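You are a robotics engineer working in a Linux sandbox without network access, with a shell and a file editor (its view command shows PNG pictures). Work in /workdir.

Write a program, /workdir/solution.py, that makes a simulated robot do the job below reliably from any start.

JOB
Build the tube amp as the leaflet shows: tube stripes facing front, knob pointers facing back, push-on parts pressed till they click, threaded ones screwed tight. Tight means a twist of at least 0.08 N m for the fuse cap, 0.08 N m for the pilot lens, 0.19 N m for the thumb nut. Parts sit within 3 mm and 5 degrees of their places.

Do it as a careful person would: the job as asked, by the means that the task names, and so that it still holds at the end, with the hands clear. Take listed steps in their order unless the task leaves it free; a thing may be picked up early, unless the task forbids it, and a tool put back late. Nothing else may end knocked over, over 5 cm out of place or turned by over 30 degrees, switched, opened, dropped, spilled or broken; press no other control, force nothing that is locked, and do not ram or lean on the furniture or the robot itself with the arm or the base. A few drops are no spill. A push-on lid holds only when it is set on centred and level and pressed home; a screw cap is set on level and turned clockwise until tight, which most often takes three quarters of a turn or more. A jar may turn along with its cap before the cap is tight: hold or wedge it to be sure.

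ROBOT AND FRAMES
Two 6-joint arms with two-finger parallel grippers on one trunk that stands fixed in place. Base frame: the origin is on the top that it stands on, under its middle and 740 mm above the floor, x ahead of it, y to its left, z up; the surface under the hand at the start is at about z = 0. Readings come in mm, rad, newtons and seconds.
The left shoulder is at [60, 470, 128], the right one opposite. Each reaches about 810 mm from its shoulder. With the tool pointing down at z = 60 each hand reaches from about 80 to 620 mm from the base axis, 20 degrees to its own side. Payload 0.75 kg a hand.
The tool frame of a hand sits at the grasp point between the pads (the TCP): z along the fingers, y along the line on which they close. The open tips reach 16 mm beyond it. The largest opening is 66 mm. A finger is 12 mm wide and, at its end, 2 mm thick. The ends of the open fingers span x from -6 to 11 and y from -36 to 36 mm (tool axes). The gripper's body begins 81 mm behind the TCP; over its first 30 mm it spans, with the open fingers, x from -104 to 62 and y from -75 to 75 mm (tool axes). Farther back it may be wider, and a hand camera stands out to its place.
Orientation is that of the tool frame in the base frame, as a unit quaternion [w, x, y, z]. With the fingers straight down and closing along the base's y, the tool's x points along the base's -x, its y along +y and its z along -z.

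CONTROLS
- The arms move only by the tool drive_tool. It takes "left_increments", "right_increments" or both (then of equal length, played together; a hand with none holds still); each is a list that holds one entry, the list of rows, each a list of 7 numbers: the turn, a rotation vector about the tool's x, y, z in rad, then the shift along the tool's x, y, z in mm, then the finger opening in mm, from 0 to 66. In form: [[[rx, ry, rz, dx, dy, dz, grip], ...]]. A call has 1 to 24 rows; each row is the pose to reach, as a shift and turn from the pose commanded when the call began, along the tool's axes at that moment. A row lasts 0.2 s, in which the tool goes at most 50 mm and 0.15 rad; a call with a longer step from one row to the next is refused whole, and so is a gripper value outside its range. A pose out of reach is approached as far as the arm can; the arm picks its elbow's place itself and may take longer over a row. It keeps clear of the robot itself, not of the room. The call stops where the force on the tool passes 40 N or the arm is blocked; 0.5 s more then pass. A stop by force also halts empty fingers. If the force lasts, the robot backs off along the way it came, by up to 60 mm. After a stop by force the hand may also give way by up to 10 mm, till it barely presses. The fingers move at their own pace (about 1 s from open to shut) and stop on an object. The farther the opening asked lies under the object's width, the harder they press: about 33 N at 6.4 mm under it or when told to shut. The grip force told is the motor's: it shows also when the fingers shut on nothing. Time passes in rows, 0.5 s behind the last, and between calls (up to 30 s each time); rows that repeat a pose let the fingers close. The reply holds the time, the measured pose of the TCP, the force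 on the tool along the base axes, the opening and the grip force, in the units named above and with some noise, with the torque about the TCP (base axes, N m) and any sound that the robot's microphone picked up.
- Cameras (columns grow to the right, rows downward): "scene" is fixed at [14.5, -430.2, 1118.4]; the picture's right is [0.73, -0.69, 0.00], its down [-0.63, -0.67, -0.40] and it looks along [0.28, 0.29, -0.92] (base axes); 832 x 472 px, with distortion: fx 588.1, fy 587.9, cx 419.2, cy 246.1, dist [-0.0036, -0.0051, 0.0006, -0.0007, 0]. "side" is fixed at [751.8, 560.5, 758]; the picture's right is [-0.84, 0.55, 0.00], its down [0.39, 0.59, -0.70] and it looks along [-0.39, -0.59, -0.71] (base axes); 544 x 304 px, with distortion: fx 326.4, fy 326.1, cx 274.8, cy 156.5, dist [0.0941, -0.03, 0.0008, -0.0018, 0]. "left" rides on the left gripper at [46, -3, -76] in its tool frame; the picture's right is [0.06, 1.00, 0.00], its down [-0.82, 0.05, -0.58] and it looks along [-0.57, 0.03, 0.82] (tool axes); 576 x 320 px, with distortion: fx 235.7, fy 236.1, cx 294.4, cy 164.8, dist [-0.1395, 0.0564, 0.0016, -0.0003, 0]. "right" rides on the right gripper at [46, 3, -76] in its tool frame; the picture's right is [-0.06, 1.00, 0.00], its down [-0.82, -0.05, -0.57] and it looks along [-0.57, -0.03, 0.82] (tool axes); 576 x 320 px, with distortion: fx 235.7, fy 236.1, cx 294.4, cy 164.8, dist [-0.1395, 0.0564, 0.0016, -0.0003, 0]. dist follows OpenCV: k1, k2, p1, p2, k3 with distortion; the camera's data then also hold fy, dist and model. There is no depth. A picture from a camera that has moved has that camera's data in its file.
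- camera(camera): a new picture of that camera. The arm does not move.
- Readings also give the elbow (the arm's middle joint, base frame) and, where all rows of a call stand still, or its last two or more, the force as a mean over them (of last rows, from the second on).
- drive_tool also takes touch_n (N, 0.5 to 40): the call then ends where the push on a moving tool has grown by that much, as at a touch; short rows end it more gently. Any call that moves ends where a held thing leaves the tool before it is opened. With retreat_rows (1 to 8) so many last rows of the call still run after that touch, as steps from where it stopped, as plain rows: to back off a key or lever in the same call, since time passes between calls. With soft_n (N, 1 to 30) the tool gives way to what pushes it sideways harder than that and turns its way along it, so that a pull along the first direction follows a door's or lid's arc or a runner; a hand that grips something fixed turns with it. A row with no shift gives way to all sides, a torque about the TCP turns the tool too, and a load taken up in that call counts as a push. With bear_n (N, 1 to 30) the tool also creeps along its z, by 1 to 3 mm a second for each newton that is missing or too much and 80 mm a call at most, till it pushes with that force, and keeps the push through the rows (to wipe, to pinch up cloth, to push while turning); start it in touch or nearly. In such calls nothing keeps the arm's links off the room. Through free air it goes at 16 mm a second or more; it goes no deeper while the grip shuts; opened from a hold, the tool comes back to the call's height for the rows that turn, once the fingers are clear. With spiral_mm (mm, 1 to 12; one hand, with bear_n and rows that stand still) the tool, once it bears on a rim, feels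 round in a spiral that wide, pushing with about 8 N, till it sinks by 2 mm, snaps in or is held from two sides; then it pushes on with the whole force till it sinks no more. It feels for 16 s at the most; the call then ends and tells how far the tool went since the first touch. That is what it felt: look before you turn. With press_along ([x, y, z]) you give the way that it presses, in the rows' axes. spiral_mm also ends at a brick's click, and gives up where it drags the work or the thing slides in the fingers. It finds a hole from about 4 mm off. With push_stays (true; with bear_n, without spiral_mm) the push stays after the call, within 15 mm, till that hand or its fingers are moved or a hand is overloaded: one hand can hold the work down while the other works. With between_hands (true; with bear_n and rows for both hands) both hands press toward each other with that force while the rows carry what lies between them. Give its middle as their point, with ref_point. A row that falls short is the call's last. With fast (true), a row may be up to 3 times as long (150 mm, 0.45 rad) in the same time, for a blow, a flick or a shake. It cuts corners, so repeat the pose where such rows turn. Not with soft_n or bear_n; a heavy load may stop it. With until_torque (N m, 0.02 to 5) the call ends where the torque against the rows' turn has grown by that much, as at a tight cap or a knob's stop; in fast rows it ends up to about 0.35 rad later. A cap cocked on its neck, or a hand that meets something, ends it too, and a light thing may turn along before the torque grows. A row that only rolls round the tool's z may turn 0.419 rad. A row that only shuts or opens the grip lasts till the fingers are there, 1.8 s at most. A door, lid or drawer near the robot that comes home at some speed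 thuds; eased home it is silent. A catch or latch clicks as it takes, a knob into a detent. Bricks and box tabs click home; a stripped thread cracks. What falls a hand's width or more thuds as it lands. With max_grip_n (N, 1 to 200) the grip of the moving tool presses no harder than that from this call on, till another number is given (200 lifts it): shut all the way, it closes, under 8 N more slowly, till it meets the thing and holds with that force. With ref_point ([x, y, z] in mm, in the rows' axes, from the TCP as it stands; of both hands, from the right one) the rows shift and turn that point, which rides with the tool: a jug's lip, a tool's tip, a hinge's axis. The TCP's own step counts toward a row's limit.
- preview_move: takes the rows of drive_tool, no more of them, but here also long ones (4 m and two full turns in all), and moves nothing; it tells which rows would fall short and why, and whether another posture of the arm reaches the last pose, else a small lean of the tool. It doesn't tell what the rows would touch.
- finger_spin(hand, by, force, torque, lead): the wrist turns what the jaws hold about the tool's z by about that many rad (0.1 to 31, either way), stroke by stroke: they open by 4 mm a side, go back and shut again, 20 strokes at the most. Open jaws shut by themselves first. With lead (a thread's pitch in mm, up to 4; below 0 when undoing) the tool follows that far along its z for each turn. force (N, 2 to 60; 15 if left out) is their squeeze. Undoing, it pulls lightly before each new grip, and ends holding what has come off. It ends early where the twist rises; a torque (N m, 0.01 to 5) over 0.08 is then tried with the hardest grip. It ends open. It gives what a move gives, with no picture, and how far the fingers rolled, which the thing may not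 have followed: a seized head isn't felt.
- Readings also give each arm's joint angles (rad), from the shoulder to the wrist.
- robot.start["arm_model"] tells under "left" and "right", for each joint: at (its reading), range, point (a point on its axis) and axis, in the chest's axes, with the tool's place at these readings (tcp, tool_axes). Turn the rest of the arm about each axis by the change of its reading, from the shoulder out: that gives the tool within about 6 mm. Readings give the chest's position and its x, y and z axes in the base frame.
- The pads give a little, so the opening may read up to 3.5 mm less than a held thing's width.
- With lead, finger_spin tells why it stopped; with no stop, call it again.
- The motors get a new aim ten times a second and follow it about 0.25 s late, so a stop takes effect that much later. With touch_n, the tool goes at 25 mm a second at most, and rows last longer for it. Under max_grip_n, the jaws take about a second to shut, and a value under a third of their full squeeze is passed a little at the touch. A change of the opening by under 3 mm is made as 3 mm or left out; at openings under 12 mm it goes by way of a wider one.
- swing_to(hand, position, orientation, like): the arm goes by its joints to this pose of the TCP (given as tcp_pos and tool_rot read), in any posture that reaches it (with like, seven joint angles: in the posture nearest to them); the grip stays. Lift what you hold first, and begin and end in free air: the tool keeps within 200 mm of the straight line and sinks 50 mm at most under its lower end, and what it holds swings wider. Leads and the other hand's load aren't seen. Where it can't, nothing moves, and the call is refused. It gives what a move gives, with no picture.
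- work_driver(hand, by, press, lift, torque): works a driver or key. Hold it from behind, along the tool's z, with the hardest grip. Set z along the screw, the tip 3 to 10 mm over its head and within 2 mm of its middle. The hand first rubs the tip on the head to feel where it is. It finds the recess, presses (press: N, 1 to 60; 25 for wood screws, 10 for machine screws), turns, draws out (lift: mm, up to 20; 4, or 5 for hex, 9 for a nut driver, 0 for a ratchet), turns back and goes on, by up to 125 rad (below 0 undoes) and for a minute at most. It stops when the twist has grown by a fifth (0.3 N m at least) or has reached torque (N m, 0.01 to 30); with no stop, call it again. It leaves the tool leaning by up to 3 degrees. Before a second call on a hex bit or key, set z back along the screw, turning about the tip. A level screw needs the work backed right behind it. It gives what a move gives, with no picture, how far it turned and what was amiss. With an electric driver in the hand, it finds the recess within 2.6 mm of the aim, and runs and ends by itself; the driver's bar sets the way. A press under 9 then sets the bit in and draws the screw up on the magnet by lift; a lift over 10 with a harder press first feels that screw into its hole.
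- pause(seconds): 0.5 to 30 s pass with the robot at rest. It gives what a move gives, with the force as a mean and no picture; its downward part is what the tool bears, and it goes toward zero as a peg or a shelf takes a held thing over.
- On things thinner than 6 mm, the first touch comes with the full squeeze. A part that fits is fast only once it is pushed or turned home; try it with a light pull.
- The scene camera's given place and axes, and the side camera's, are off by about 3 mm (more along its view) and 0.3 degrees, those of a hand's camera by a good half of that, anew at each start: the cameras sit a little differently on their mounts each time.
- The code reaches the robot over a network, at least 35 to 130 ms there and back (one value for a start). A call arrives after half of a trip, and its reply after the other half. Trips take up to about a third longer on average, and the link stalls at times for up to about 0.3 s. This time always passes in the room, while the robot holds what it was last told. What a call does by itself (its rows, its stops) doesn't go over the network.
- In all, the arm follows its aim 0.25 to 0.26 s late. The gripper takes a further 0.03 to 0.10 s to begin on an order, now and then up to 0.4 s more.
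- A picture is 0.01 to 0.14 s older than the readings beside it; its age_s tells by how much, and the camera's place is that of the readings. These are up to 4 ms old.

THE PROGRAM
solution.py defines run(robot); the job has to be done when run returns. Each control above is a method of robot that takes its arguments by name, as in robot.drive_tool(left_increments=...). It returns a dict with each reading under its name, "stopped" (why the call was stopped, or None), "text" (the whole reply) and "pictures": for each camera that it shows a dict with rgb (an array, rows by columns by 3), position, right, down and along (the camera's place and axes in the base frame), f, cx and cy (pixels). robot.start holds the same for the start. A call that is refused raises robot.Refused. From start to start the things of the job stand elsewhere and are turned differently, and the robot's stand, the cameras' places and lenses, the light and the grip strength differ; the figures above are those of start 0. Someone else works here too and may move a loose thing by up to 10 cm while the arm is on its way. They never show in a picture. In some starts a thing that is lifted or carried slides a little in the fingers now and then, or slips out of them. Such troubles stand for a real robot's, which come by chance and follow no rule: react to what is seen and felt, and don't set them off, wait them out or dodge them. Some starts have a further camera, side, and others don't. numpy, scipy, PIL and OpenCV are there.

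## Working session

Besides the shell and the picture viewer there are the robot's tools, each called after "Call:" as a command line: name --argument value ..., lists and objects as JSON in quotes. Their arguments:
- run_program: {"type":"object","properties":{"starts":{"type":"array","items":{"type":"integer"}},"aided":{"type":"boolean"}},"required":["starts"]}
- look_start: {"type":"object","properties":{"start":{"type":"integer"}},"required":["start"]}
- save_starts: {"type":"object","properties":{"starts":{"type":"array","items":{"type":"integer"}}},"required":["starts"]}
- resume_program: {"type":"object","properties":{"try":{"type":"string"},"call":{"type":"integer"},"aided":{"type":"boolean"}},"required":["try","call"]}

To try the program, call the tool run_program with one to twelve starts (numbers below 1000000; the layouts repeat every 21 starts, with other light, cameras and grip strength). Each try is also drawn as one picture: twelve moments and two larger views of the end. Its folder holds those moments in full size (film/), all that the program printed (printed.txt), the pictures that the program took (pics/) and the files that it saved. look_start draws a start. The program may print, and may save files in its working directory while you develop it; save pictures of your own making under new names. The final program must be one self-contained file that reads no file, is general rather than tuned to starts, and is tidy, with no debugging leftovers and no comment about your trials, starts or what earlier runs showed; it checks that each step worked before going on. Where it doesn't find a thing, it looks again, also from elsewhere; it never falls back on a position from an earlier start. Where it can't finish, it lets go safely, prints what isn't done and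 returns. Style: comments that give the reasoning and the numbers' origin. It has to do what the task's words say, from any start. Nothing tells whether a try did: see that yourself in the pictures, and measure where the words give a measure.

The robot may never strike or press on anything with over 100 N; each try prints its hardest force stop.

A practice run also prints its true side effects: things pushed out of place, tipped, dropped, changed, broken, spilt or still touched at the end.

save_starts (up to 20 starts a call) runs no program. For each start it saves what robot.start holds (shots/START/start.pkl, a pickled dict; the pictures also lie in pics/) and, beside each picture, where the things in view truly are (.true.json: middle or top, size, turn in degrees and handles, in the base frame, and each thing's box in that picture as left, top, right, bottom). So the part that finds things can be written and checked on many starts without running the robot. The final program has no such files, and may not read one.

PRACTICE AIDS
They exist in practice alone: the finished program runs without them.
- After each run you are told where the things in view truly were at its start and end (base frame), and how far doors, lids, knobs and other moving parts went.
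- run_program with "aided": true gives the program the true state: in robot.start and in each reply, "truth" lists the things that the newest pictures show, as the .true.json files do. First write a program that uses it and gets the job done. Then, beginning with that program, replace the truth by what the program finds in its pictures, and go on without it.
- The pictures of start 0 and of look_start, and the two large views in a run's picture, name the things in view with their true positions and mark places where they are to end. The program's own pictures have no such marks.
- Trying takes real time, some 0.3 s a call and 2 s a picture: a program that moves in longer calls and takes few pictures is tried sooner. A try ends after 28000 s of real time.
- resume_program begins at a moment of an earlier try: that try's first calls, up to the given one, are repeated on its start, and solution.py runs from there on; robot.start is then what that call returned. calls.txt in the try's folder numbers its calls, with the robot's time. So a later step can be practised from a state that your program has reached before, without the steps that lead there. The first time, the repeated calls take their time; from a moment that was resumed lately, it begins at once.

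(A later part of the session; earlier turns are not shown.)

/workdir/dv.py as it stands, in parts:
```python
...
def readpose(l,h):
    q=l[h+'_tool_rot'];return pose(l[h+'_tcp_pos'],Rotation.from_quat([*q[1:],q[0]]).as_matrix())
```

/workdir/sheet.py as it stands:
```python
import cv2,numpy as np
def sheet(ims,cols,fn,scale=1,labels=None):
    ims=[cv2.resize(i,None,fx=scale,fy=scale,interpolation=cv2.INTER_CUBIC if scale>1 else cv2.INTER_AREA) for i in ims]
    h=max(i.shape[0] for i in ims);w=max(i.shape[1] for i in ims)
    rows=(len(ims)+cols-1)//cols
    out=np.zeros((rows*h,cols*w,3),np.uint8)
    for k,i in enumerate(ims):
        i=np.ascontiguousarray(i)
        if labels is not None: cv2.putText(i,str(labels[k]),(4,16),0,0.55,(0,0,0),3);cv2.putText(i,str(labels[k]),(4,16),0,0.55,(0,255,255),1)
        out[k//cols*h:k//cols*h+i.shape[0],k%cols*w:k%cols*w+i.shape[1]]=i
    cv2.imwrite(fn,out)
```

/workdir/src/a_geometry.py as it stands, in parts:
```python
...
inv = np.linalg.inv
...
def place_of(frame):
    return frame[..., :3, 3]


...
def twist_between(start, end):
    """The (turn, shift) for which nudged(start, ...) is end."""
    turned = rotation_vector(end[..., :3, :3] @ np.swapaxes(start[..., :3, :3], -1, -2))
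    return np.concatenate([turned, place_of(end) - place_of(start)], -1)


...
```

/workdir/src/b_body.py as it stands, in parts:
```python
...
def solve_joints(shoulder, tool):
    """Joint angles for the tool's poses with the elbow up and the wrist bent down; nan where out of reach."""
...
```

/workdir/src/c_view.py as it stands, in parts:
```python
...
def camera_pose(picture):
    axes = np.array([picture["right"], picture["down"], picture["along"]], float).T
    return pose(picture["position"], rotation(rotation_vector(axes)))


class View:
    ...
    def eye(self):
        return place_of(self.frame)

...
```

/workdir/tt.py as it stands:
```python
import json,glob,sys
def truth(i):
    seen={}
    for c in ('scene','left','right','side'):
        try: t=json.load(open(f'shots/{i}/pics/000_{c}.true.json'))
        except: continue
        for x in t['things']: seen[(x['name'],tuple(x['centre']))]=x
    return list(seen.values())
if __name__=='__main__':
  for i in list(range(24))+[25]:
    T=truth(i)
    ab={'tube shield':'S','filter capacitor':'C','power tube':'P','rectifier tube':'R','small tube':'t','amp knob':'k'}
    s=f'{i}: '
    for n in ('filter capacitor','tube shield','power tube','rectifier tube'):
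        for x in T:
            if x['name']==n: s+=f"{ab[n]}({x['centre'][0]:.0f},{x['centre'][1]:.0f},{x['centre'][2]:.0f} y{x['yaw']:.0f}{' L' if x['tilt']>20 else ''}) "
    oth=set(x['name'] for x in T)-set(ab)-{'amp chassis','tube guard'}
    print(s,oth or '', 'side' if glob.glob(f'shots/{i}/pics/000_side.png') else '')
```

View /workdir/start0/pics/000_scene.png

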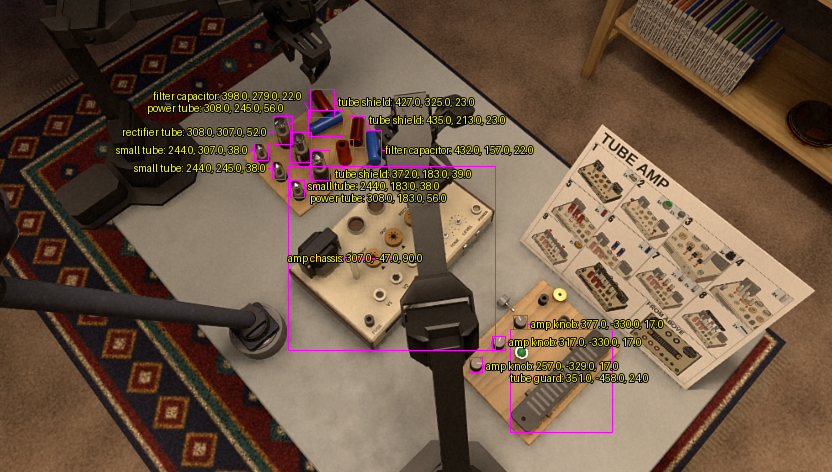

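```bash
cd /workdir && python3 tt.py && python3 -c "
import json
print(json.dumps(json.load(open('shots/0/pics/000_scene.true.json')))[:2500])"; ls v | head -50
```

```text
0: C(398,279,22 y79 L) C(432,157,22 y144 L) S(435,213,23 y-47 L) S(427,325,23 y166 L) S(372,183,39 y-90) P(308,245,56 y-65) P(308,183,56 y-125) R(308,307,52 y-75)   side
1: C(387,148,22 y15 L) C(362,360,19 y-110 L) S(455,329,23 y-160 L) S(466,276,22 y0 L) S(447,196,23 y55 L) P(296,246,56 y-69) P(292,184,56 y-129) R(300,308,52 y-79)   side
2: C(428,249,22 y-120 L) C(429,324,22 y-155 L) S(418,159,23 y-138 L) S(352,297,23 y-177 L) S(352,151,23 y-123 L) P(308,245,56 y-65) P(242,126,15 y91 L) R(308,307,52 y-75)   side
3: C(424,237,22 y85 L) C(456,186,22 y-78 L) S(372,307,39 y-90) S(415,338,23 y-179 L) S(372,183,39 y-90) P(308,245,56 y-65) P(308,183,56 y-125) R(308,307,52 y-75)   side
4: C(415,327,22 y141 L) C(421,212,46 y-92) S(361,307,39 y-92) S(376,247,23 y32 L) S(356,183,39 y-92) P(295,248,56 y-67) P(292,186,56 y-127) R(306,463,15 y103 L)   side
5: C(425,415,14 y-85 L) C(486,190,19 y55 L) S(432,234,23 y95 L) S(372,245,39 y-90) S(372,183,39 y-90) P(308,245,56 y-65) P(308,183,56 y-125) R(308,307,52 y-75)   side
6: C(470,169,22 y29 L) C(455,270,22 y17 L) S(416,342,23 y180 L) S(390,125,15 y-90 L) S(421,212,23 y82 L) P(308,245,56 y-65) P(308,183,56 y-125) R(308,307,52 y-75)   side
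7: C(437,170,22 y64 L) C(421,214,46 y-90) S(424,266,23 y-159 L) S(376,227,23 y26 L) S(368,163,23 y45 L) P(293,246,56 y-65) P(293,184,56 y-125) R(294,308,52 y-75)   side
8: C(494,151,14 y9 L) C(457,236,22 y-95 L) S(440,323,23 y-79 L) S(379,288,23 y-47 L) S(426,161,23 y75 L) P(308,245,56 y-65) P(308,183,56 y-125) R(308,307,52 y-75)   side
9: C(438,341,22 y146 L) C(429,272,22 y82 L) S(376,325,23 y129 L) S(359,199,23 y9 L) S(436,165,23 y-96 L) P(298,250,56 y-62) P(301,188,56 y-122) R(294,312,52 y-72)   side
10: C(355,236,22 y166 L) C(522,114,14 y145 L) S(372,307,39 y-90) S(481,441,15 y72 L) S(418,157,23 y164 L) P(308,245,56 y-65) P(308,183,56 y-125) R(308,307,52 y-75)   side
11: C(442,165,22 y81 L) C(441,255,22 y150 L) S(452,339,23 y-82 L) S(395,337,23 y166 L) S(382,236,23 y91 L) P(301,250,56 y-67) P(299,188,56 y-127) R(304,312,52 y-77)   side
12: C(413,351,22 y-105 L) C(433,186,22 y-91 L) S(408,285,23 y-143 L) S(353,303,23 y-32 L) S(364,190,39 y-87) P(298,249,56 y-62) P(301,187,56 y-122) R(295,311,52 y-72)   side
13: C(459,283,22 y-77 L) C(460,150,22 y-18 L) S(388,326,23 y80 L) S(372,245,39 y-90) S(380,139,22 y-123 L) P(308,245,56 y-65) P(308,183,56 y-125) R(308,307,52 y-75)   side
14: C(445,285,22 y124 L) C(445,204,22 y-179 L) S(375,292,39 y-97) S(368,231,39 y-97) S(421,150,23 y-7 L) P(304,238,56 y-72) P(296,177,56 y-132) R(312,300,52 y-82)   side
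15: C(358,324,22 y-32 L) C(432,213,46 y-90) S(432,158,23 y-75 L) S(368,244,39 y-90) S(368,182,39 y-90) P(304,244,56 y-65) P(304,182,56 y-125) R(304,306,52 y-75)   side
16: C(463,330,22 y-82 L) C(433,244,22 y-51 L) S(368,317,23 y-79 L) S(372,245,39 y-90) S(449,186,23 y-129 L) P(308,245,56 y-65) P(308,183,56 y-125) R(308,307,52 y-75)   side
17: C(401,480,14 y-79 L) C(430,213,46 y-92) S(410,161,23 y0 L) S(401,281,23 y-142 L) S(365,185,39 y-92) P(303,249,56 y-67) P(301,187,56 y-127) R(305,311,52 y-77)   side
18: C(400,335,22 y33 L) C(365,279,22 y120 L) S(446,325,23 y-175 L) S(438,123,15 y-105 L) S(386,179,23 y-93 L) P(308,245,56 y-65) P(308,183,56 y-125) R(308,307,52 y-75)   side
19: C(391,238,22 y-50 L) C(158,359,14 y-4 L) S(378,341,23 y91 L) S(443,329,23 y-128 L) S(398,147,23 y55 L) P(308,245,56 y-65) P(308,183,56 y-125) R(308,307,52 y-75)   side
20: C(366,142,14 y41 L) C(423,393,22 y-56 L) S(378,515,15 y75 L) S(352,237,23 y-113 L) S(419,313,23 y-174 L) P(293,298,56 y-65) P(293,236,56 y-125) R(293,360,52 y-75)   side
21: C(398,279,22 y79 L) C(432,157,22 y144 L) S(435,213,23 y-47 L) S(427,325,23 y166 L) S(372,183,39 y-90) P(308,245,56 y-65) P(308,183,56 y-125) R(308,307,52 y-75)   side
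22: C(387,148,22 y15 L) C(362,360,19 y-110 L) S(455,329,23 y-160 L) S(466,276,22 y0 L) S(447,196,23 y55 L) P(296,246,56 y-69) P(292,184,56 y-129) R(300,308,52 y-79)   side
23: C(428,249,22 y-120 L) C(429,324,22 y-155 L) S(418,159,23 y-138 L) S(352,297,23 y-177 L) S(352,151,23 y-123 L) P(308,245,56 y-65) P(242,126,15 y91 L) R(308,307,52 y-75)   side
25: C(415,327,22 y141 L) C(421,212,46 y-92) S(361,307,39 y-92) S(376,247,23 y32 L) S(356,183,39 y-92) P(295,248,56 y-67) P(292,186,56 y-127) R(306,463,15 y103 L)   side
{"time_s": 0.0, "things": [{"name": "amp chassis", "centre": [307.0, -47.0, 90.0], "size": [368.0, 222.0, 180.0], "yaw": 5.0, "tilt": 0, "foot_top_z": [0.0, 180.0], "box": [288, 166, 495, 350]}, {"name": "tube guard", "centre": [351.0, -458.0, 24.0], "size": [236.0, 46.0, 8.0], "yaw": -1.0, "tilt": 0, "foot_top_z": [20.0, 28.0], "box": [510, 329, 612, 432]}, {"name": "small tube", "centre": [244.0, 307.0, 38.0], "size": [21.0, 21.0, 55.0], "yaw": -90.0, "tilt": 0, "foot_top_z": [10.0, 65.0], "box": [254, 143, 268, 160]}, {"name": "tube shield", "centre": [435.0, 213.0, 23.0], "size": [30.0, 30.0, 62.0], "yaw": -47.0, "tilt": 90, "foot_top_z": [4.0, 43.0], "box": [349, 116, 365, 147]}, {"name": "small tube", "centre": [244.0, 245.0, 38.0], "size": [21.0, 21.0, 55.0], "yaw": -90.0, "tilt": 0, "foot_top_z": [10.0, 65.0], "box": [272, 161, 285, 179]}, {"name": "tube shield", "centre": [427.0, 325.0, 23.0], "size": [30.0, 30.0, 62.0], "yaw": 166.0, "tilt": 89, "foot_top_z": [4.0, 42.0], "box": [310, 89, 334, 117]}, {"name": "small tube", "centre": [244.0, 183.0, 38.0], "size": [21.0, 21.0, 55.0], "yaw": -90.0, "tilt": 0, "foot_top_z": [10.0, 65.0], "box": [290, 180, 304, 197]}, {"name": "tube shield", "centre": [372.0, 183.0, 39.0], "size": [30.0, 30.0, 62.0], "yaw":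 -90.0, "tilt": 0, "foot_top_z": [8.0, 71.0], "box": [335, 139, 353, 166]}, {"name": "power tube", "centre": [308.0, 245.0, 56.0], "size": [32.0, 32.0, 92.0], "yaw": -65.0, "tilt": 0, "foot_top_z": [10.0, 102.0], "box": [290, 132, 311, 162]}, {"name": "power tube", "centre": [308.0, 183.0, 56.0], "size": [32.0, 32.0, 92.0], "yaw": -125.0, "tilt": 0, "foot_top_z": [10.0, 102.0], "box": [310, 150, 329, 180]}, {"name": "rectifier tube", "centre": [308.0, 307.0, 52.0], "size": [32.0, 32.0, 84.0], "yaw": -75.0, "tilt": 0, "foot_top_z": [10.0, 94.0], "box": [273, 116, 292, 144]}, {"name": "filter capacitor", "centre": [398.0, 279.0, 22.0], "size": [28.0, 28.0, 76.0], "yaw": 79.0, "tilt": 90, "foot_top_z": [3.0, 41.0], "box": [308, 110, 343, 136]}, {"name": "filter capacitor", "centre": [432.0, 157.0, 22.0], "size": [28.0, 28.0, 76.0], "yaw": 144.0, "tilt": 90, "foot_top_z": [6.0, 38.0], "box": [365, 130, 381, 166]}, {"name": "amp knob", "centre": [257.0, -329.0, 17.0], "size": [22.0, 22.0, 18.0], "yaw": -141.0, "tilt": 0, "foot_top_z": [8.0, 26.0], "box": [469, 357, 482, 372]}, {"name": "amp knob", "centre": [317.0, -330.0, 17.0], "size": [22.0, 22.0, 18.0], "yaw": -61.0, "tilt": 0, "foot_top_z": [8.0, 26
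a.png
b.png
leaf.png
sc0.png
sc1.png
sc2.png
sc3.png
sc4.png
```

View /workdir/v/leaf.png

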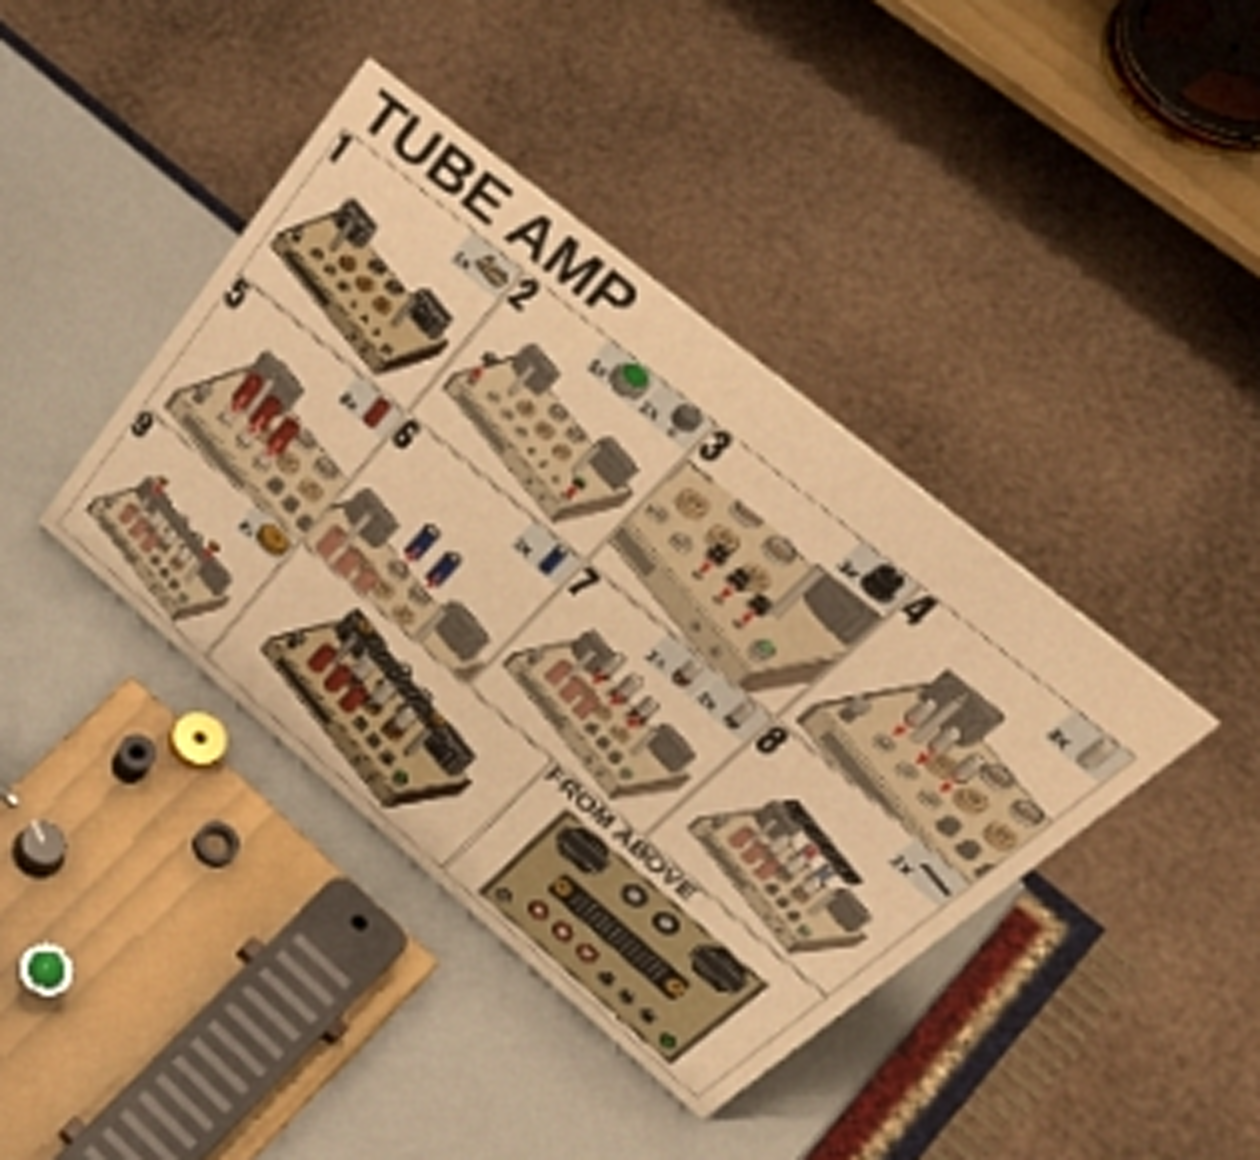

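```bash
cd /workdir && cat > t3.py <<'E'
from dv import *
L=pickle.load(open('runs/009_start2/log.pkl','rb'))
print([(i,l[0],l[1]) for i,l in enumerate(L)])
ims=[l[2]['pictures'][l[1]]['rgb'][...,::-1] for l in L]
sheet(ims[:12],3,'v/a.png',1,list(range(12)))
L=pickle.load(open('runs/008_start4/log.pkl','rb'))
print([(i,l[0],l[1]) for i,l in enumerate(L)])
ims=[l[2]['pictures'][l[1]]['rgb'][...,::-1] for l in L]
sheet(ims[:12],3,'v/b.png',1,list(range(12)))
E
python3 t3.py
```

```text
[(0, 'lens', 'right'), (1, 'lens', 'right'), (2, 'lens', 'right'), (3, 'fuse', 'right'), (4, 'fuse', 'right'), (5, 'nut', 'right'), (6, 'knob', 'right'), (7, 'guard', 'right'), (8, 'guard', 'right'), (9, 'hand', 'left'), (10, 'hand', 'left'), (11, 'hand', 'left'), (12, 'hand', 'scene'), (13, 'hand', 'left')]
[(0, 'rect', 'left'), (1, 'rect', 'left'), (2, 'rect', 'left'), (3, 'rect', 'left'), (4, 'small', 'left'), (5, 'small', 'left'), (6, 'small', 'left'), (7, 'big', 'left'), (8, 'big', 'left'), (9, 'cap', 'left'), (10, 'shield', 'left'), (11, 'cap', 'left'), (12, 'cap', 'left'), (13, 'board', 'right'), (14, 'hand', 'scene'), (15, 'hand', 'left'), (16, 'hand', 'left'), (17, 'hand', 'scene'), (18, 'hand', 'left')]
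```

View /workdir/v/a.png

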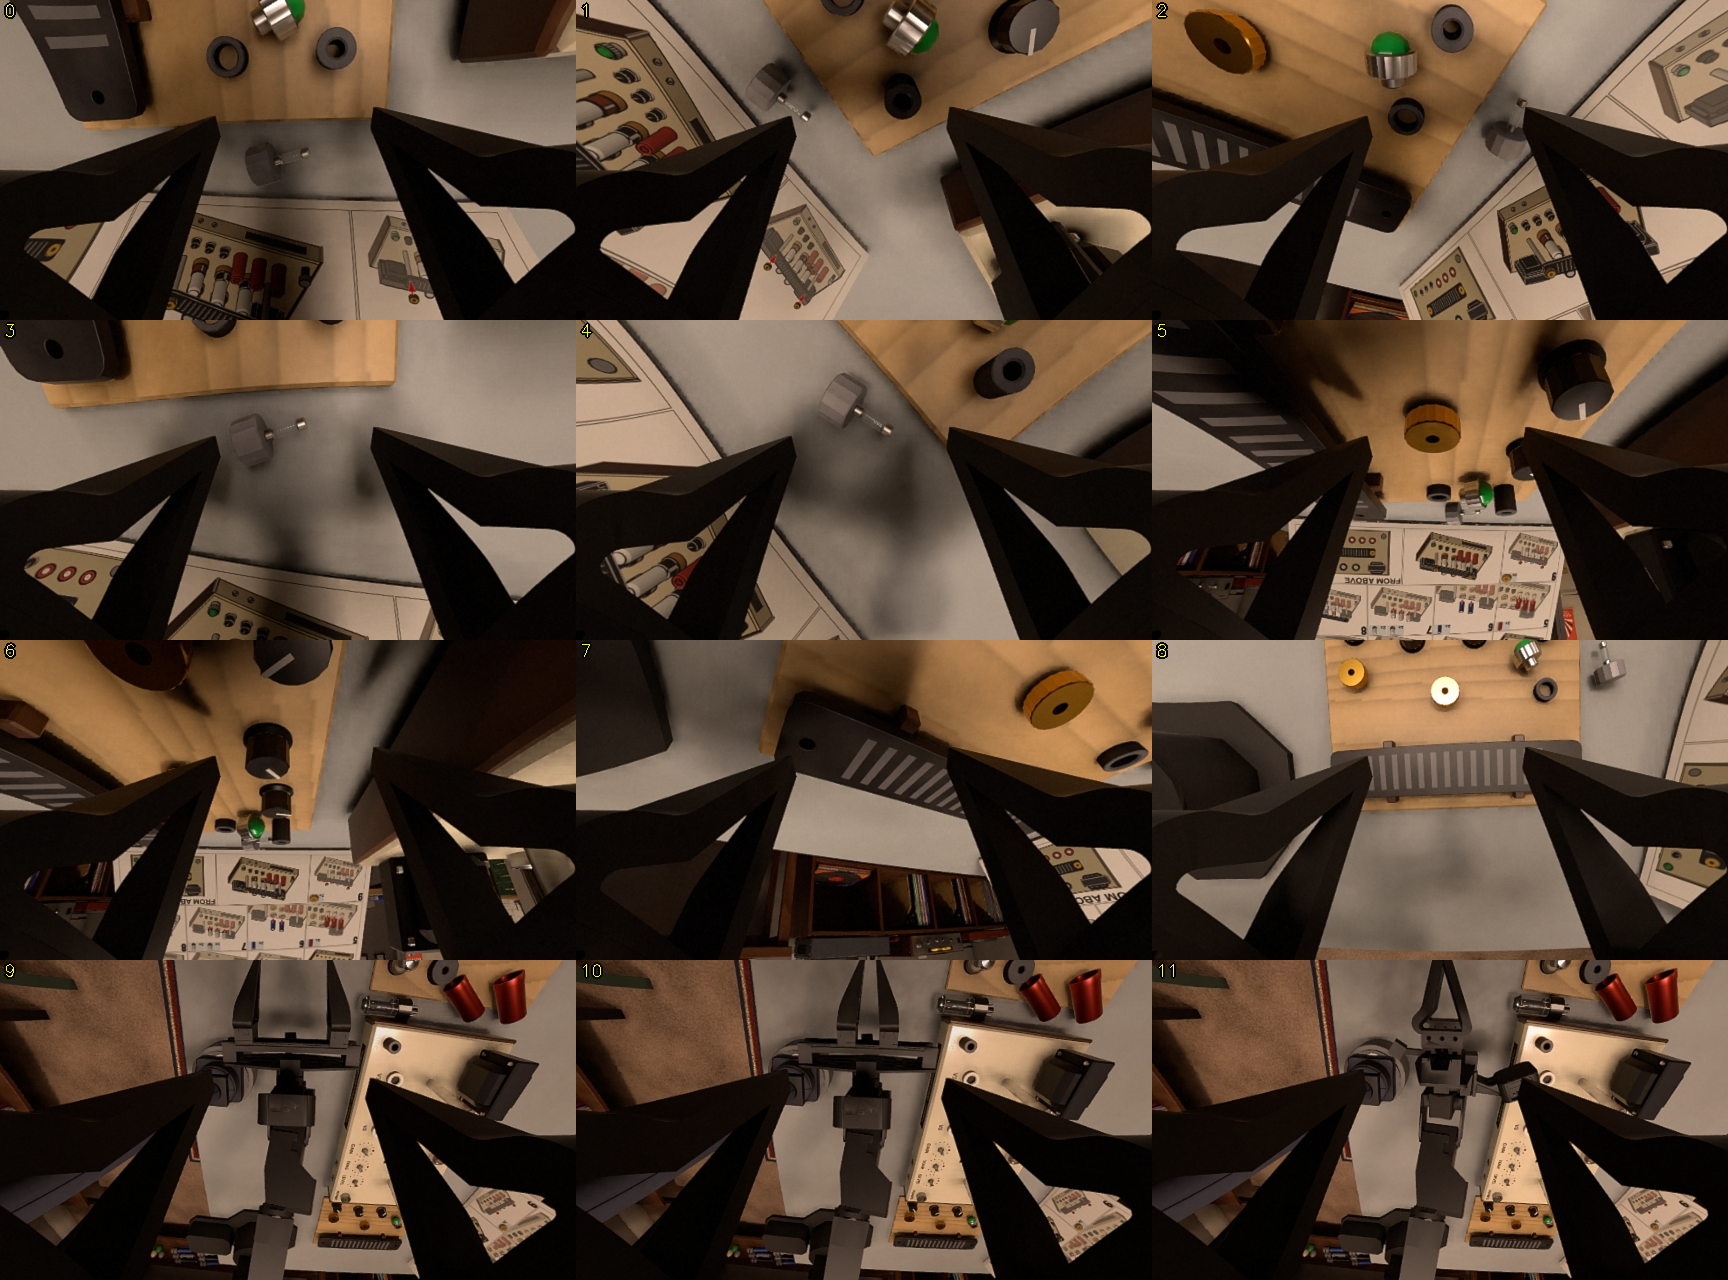

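View /workdir/v/b.png

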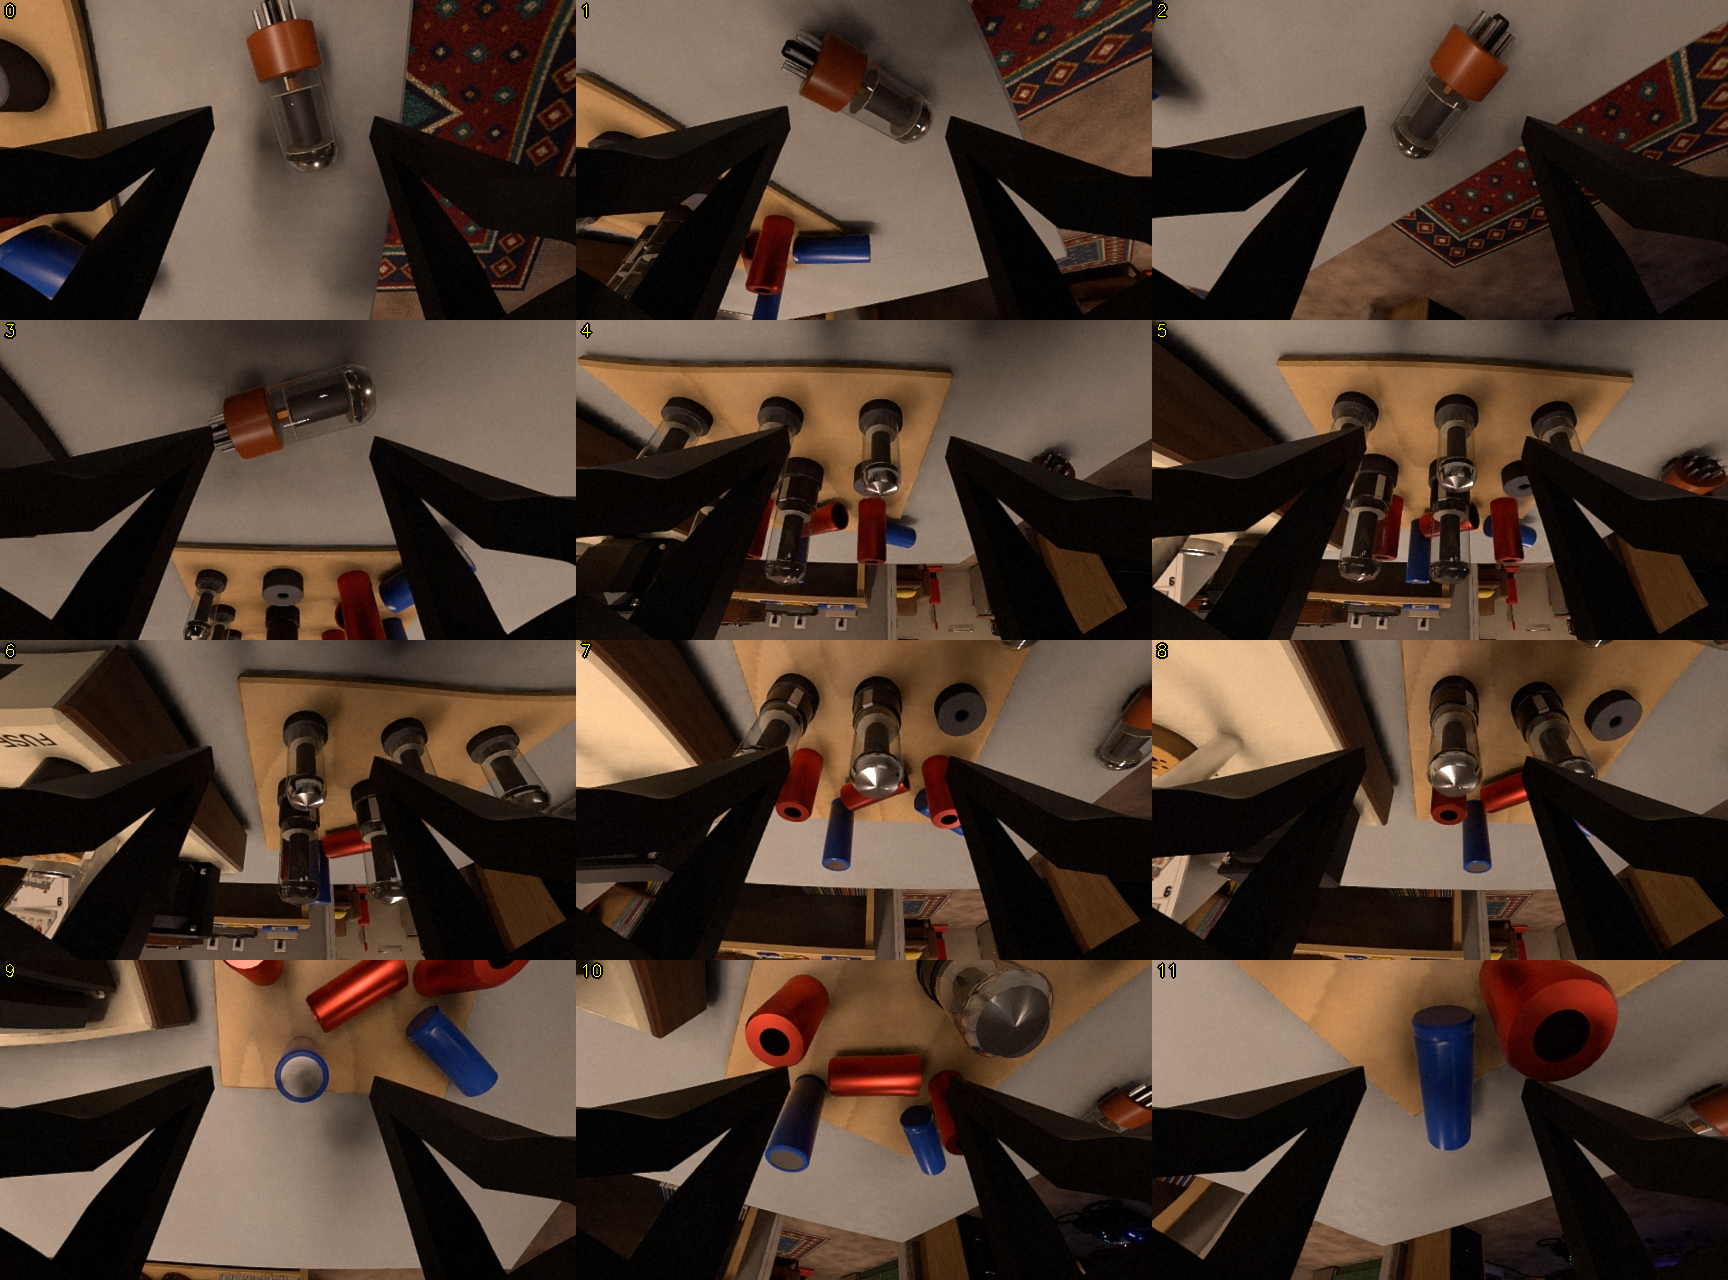

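```bash
cd /workdir && cat > t3.py <<'E'
from dv import *
np.set_printoptions(precision=3)
for i in (0,1,4,7,9,20,25):
    s=pickle.load(open(f'shots/{i}/start.pkl','rb'))
    if i==0: print([k for k in s]); print(s['arm_model']['right']); print({k:v for k,v in s['pictures']['right'].items() if k!='rgb'})
    for h,sg in (('left',1),('right',-1)):
        T=readpose(s,h); q=np.array(s[h+'_joint angles'])[[0,1,3,4,5,6]]
        if h=='left': q*=[-1,1,1,-1,1,-1]
        print(i,h,place_of(T),solve_joints(np.array([60,470*sg,128.]),T)-q,s['chest position'])
L=pickle.load(open('runs/005_start2/log.pkl','rb'))
for l in L[::3]:
    h=l[1]
    if h not in('left','right'):continue
    s=l[3];T=readpose(s,h); q=np.array(s[h+'_joint angles'])[[0,1,3,4,5,6]];sg=1 if h=='left' else -1
    if h=='left': q*=[-1,1,1,-1,1,-1]
    print(h,solve_joints(np.array([60,470*sg,128.]),T)-q, twist_between(camera_pose(s0) if 0 else np.eye(4),inv(T)@camera_pose(l[2]['pictures'][h])))
print(L[0][3]['text'])
E
python3 t3.py; grep -h -o "stopped.*" runs/*/printed.txt | sort | uniq -c | head; cat runs/007_start15/printed.txt | tail -20; cat runs/007_start15/calls.txt | tail -5
```

```text
['stopped', 'text', 'time', 'left_tcp_pos', 'left_tool_rot', 'left_ft_force', 'left_wrist_torque', 'left_width', 'left_grasp_force', 'left_joint angles', 'left_elbow', 'right_tcp_pos', 'right_tool_rot', 'right_ft_force', 'right_wrist_torque', 'right_width', 'right_grasp_force', 'right_joint angles', 'right_elbow', 'chest position', 'chest axes', 'pictures', 'arm_model']
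{'at': [0.95766, 0.6552, 0.0, 0.51924, 0.00122, 1.98234, 0.95592], 'range': [[-3.05433, 3.05433], [-1.81514, 1.22173], [0.0, 0.0], [0.03491, 3.10669], [-3.05433, 3.05433], [-1.8326, 2.19911], [-3.05433, 3.05433]], 'point': [[60.0, -470.0, -48.0], [60.0, -470.0, 0.0], [60.0, -470.0, 0.0], [192.3, -281.9, 201.6], [298.5, -131.0, 278.8], [351.6, -55.5, 317.4], [350.6, -56.8, 212.7]], 'axis': [[0.0, 0.0, 1.0], [-0.8179, 0.5754, 0.0], [0.0, 0.0, 0.0], [-0.8179, 0.5754, 0.0], [0.5308, 0.7545, 0.3861], [-0.8182, 0.575, 0.0012], [-0.0097, -0.0117, -0.9999]], 'slides': [False, False, False, False, False, False, False], 'tcp': [349.7, -57.9, 117.7], 'tool_axes': [[-1.0, -0.0015, 0.0089], [-0.0016, 0.9999, -0.0117], [-0.0089, -0.0117, -0.9999]]}
{'position': array([303.5, -53.7, 322.1]), 'right': array([ 0.06 ,  0.998, -0.012]), 'down': array([ 0.821, -0.042,  0.569]), 'along': array([ 0.568, -0.044, -0.822]), 'f': 235.7, 'cx': 294.4, 'cy': 164.8, 'fy': 236.1, 'dist': array([-0.14 ,  0.056,  0.002, -0.   ,  0.   ]), 'model': 'radial', 'age_s': 0.048}
0 left [370.3 260.3 248.7] [-0.     0.    -0.002  0.002  0.001 -0.001] [-0.1, 0.1, 128.0]
0 right [349.7 -57.9 245.8] [ 0.     0.001 -0.    -0.002 -0.001  0.   ] [-0.1, 0.1, 128.0]
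1 left [313.2 165.8 296.2] [-0.001 -0.004  0.002  0.001 -0.002 -0.001] [-0.0, -0.1, 127.9]
1 right [284.9 -55.8 286.4] [-0.     0.002 -0.002  0.001  0.001  0.001] [-0.0, -0.1, 127.9]
4 left [311.2 170.2 248.2] [ 0.001 -0.001  0.001 -0.001 -0.001  0.   ] [0.1, 0.1, 128.0]
4 right [ 336.9 -108.6  246.4] [ 0.002 -0.002  0.002 -0.001 -0.002  0.   ] [0.1, 0.1, 128.0]
7 left [321.5 149.8 247.7] [ 0.    -0.001  0.002  0.002 -0.002  0.   ] [-0.1, -0.2, 128.1]
7 right [ 334.9 -113.7  248. ] [ 0.     0.     0.001 -0.002 -0.001  0.002] [-0.1, -0.2, 128.1]
9 left [311.  169.8 248.3] [ 0.    -0.     0.002 -0.001 -0.002 -0.001] [-0.1, -0.1, 128.0]
9 right [ 334.  -118.7  247.3] [ 0.     0.001 -0.003  0.001  0.001 -0.001] [-0.1, -0.1, 128.0]
20 left [310.3 352.3 249.3] [-0.001  0.     0.     0.002 -0.    -0.003] [0.0, 0.0, 128.1]
20 right [289.9 -11.9 245.5] [ 0.001 -0.004  0.008 -0.    -0.006  0.001] [0.0, 0.0, 128.1]
25 left [307.4 177.6 280.5] [ 0.     0.001 -0.     0.001 -0.001 -0.002] [-0.1, -0.1, 128.0]
25 right [340.2 -99.6 268.4] [-0.    -0.002  0.004 -0.    -0.002 -0.001] [-0.1, -0.1, 128.0]
right [ 0.001 -0.    -0.001 -0.001  0.     0.   ] [ -0.468  -0.499   1.575  46.068   2.036 -76.115]
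right [ 0.    -0.001  0.    -0.002 -0.001  0.001] [ -0.469  -0.498   1.575  46.342   2.127 -76.199]
right [ 0.     0.     0.    -0.001  0.     0.001] [ -0.47   -0.499   1.574  45.954   2.284 -76.337]
right [-0.001  0.    -0.002  0.002  0.     0.002] [ -0.468  -0.499   1.574  46.502   1.941 -76.232]
right [ 0.    -0.001 -0.     0.    -0.001 -0.001] [ -0.467  -0.498   1.576  46.841   1.994 -76.058]
right [ 0.001 -0.     0.001 -0.    -0.     0.   ] [ -0.47   -0.499   1.576  47.176   2.604 -76.053]
right [-0.001 -0.001  0.001  0.002 -0.001  0.001] [ -0.468  -0.498   1.574  46.712   2.255 -76.268]
right [ 0.001  0.001 -0.     0.001  0.001 -0.   ] [ -0.469  -0.499   1.575  45.975   2.166 -76.508]
right [-0.001 -0.     0.002  0.001 -0.001  0.001] [ -0.469  -0.5     1.574  46.047   3.027 -76.379]
right [-0.     0.002 -0.004 -0.001  0.003  0.   ] [ -0.468  -0.498   1.575  45.701   2.885 -75.893]
left [ 0.    -0.001  0.     0.     0.    -0.002] [ -0.489  -0.462   1.46   46.029  -3.158 -75.56 ]
left [ 0.     0.    -0.001 -0.    -0.001  0.   ] [ -0.49   -0.463   1.459  46.403  -2.063 -75.617]
time: 5.0
left_tcp_pos: [251.7, 398.9, 299.0]
left_tool_rot: [-0.002, -0.003, 1.0, -0.004]
left_ft_force: [4.3, -2.0, 1.8]
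left_mean force: [4.15, -2.54, 2.23]
left_wrist_torque: [-0.05, -0.29, 0.06]
left_width: 66.0
left_grasp_force: 0.1
left_joint angles: [0.346, -0.478, 0.0, 1.791, 0.009, 1.831, 0.353]
left_elbow: [-19.9, 498.9, 422.1]
right_tcp_pos: [523.5, -307.8, 147.6]
right_tool_rot: [0.133, 0.003, 0.991, 0.007]
right_ft_force: [-0.6, -0.4, 3.7]
right_mean force: [-0.15, 0.48, 3.52]
right_wrist_torque: [-0.09, 0.27, -0.03]
right_width: 66.0
right_grasp_force: 0.0
right_joint angles: [0.37, 0.302, 0.0, 1.459, -0.091, 1.129, 0.405]
right_elbow: [196.0, -417.2, 397.0]
chest position: [-0.1, 0.0, 127.8]
chest axes: [[1.0, 0.0, 0.0], [0.0, 1.0, 0.0], [0.0, 0.0, 1.0]]
      1 stopped in row 12 (right hand): the force on the tool changed by as much as was asked; the commanded pose now lies on the row's line, as far along as the tool got [304.9 -59.1  69.6] [0.2, 0.5, 1.1]
      1 stopped in row 3 (right hand): the force on the tool passed its limit at 40 N (the readings are from after the stop); the commanded pose is now the measured one [ 378.1 -187.1   39.9] [-0.9, -1.3, 0.8]
      1 stopped in row 3 (right hand): the force on the tool passed its limit at 40 N (the readings are from after the stop); the commanded pose is now the measured one [ 379.6 -185.2   42.4] [4.1, 3.9, 4.8]
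      1 stopped in row 3 (right hand): the force on the tool passed its limit at 40 N (the readings are from after the stop); the commanded pose is now the measured one [ 381.5 -184.5   44.7] [3.3, 1.7, 5.4]
      1 stopped in row 3 (right hand): the force on the tool passed its limit at 40 N (the readings are from after the stop); the commanded pose is now the measured one [ 383.6 -183.2   48.3] [3.7, 2.7, 5.1]
      1 stopped in row 3 (right hand): the held thing left the tool; the commanded pose is now the measured one [298.5 -83.4  69.7] [-0.2, -0.3, -0.5]
      1 stopped', 'text', 'taken', 'truth', 'pictures'])
None [ 376.5 -199.7   40.1] [-7.9, -7.7, -0.2]
None [ 377.4 -191.7   39.7] [-6.8, -8.1, -0.6]
None [ 377.4 -184.6   39.2] [-7.7, -9.7, 0.4]
None [ 377.8 -184.8   39.4] [-15.2, -20.9, 2.5]
stopped in row 3 (right hand): the force on the tool passed its limit at 40 N (the readings are from after the stop); the commanded pose is now the measured one [ 378.1 -187.1   39.9] [-0.9, -1.3, 0.8]
None [ 378.6 -184.7   41.9] [-8.8, -13.5, 3.0]
None [ 379.  -184.4   42.1] [-16.8, -26.6, 3.2]
stopped in row 3 (right hand): the force on the tool passed its limit at 40 N (the readings are from after the stop); the commanded pose is now the measured one [ 379.6 -185.2   42.4] [4.1, 3.9, 4.8]
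None [ 380.4 -184.4   43.8] [-9.2, -14.1, -0.5]
None [ 380.9 -183.9   44.3] [-16.3, -26.8, 3.2]
stopped in row 3 (right hand): the force on the tool passed its limit at 40 N (the readings are from after the stop); the commanded pose is now the measured one [ 381.5 -184.5   44.7] [3.3, 1.7, 5.4]
None [ 382.3 -183.5   46.9] [-9.1, -14.7, -1.4]
None [ 382.9 -182.6   47.5] [-15.3, -23.9, 2.9]
stopped in row 3 (right hand): the force on the tool passed its limit at 40 N (the readings are from after the stop); the commanded pose is now the measured one [ 383.6 -183.2   48.3] [3.7, 2.7, 5.1]
None [ 384.3 -181.9   50.1] [-11.3, -15.4, -1.0]
None [ 384.8 -181.3   50.8] [-17.2, -24.8, 3.6]
22 26.5 s drive_tool
23 26.6 s camera
24 26.7 s camera
25 27.9 s drive_tool
26 30.1 s drive_tool
```

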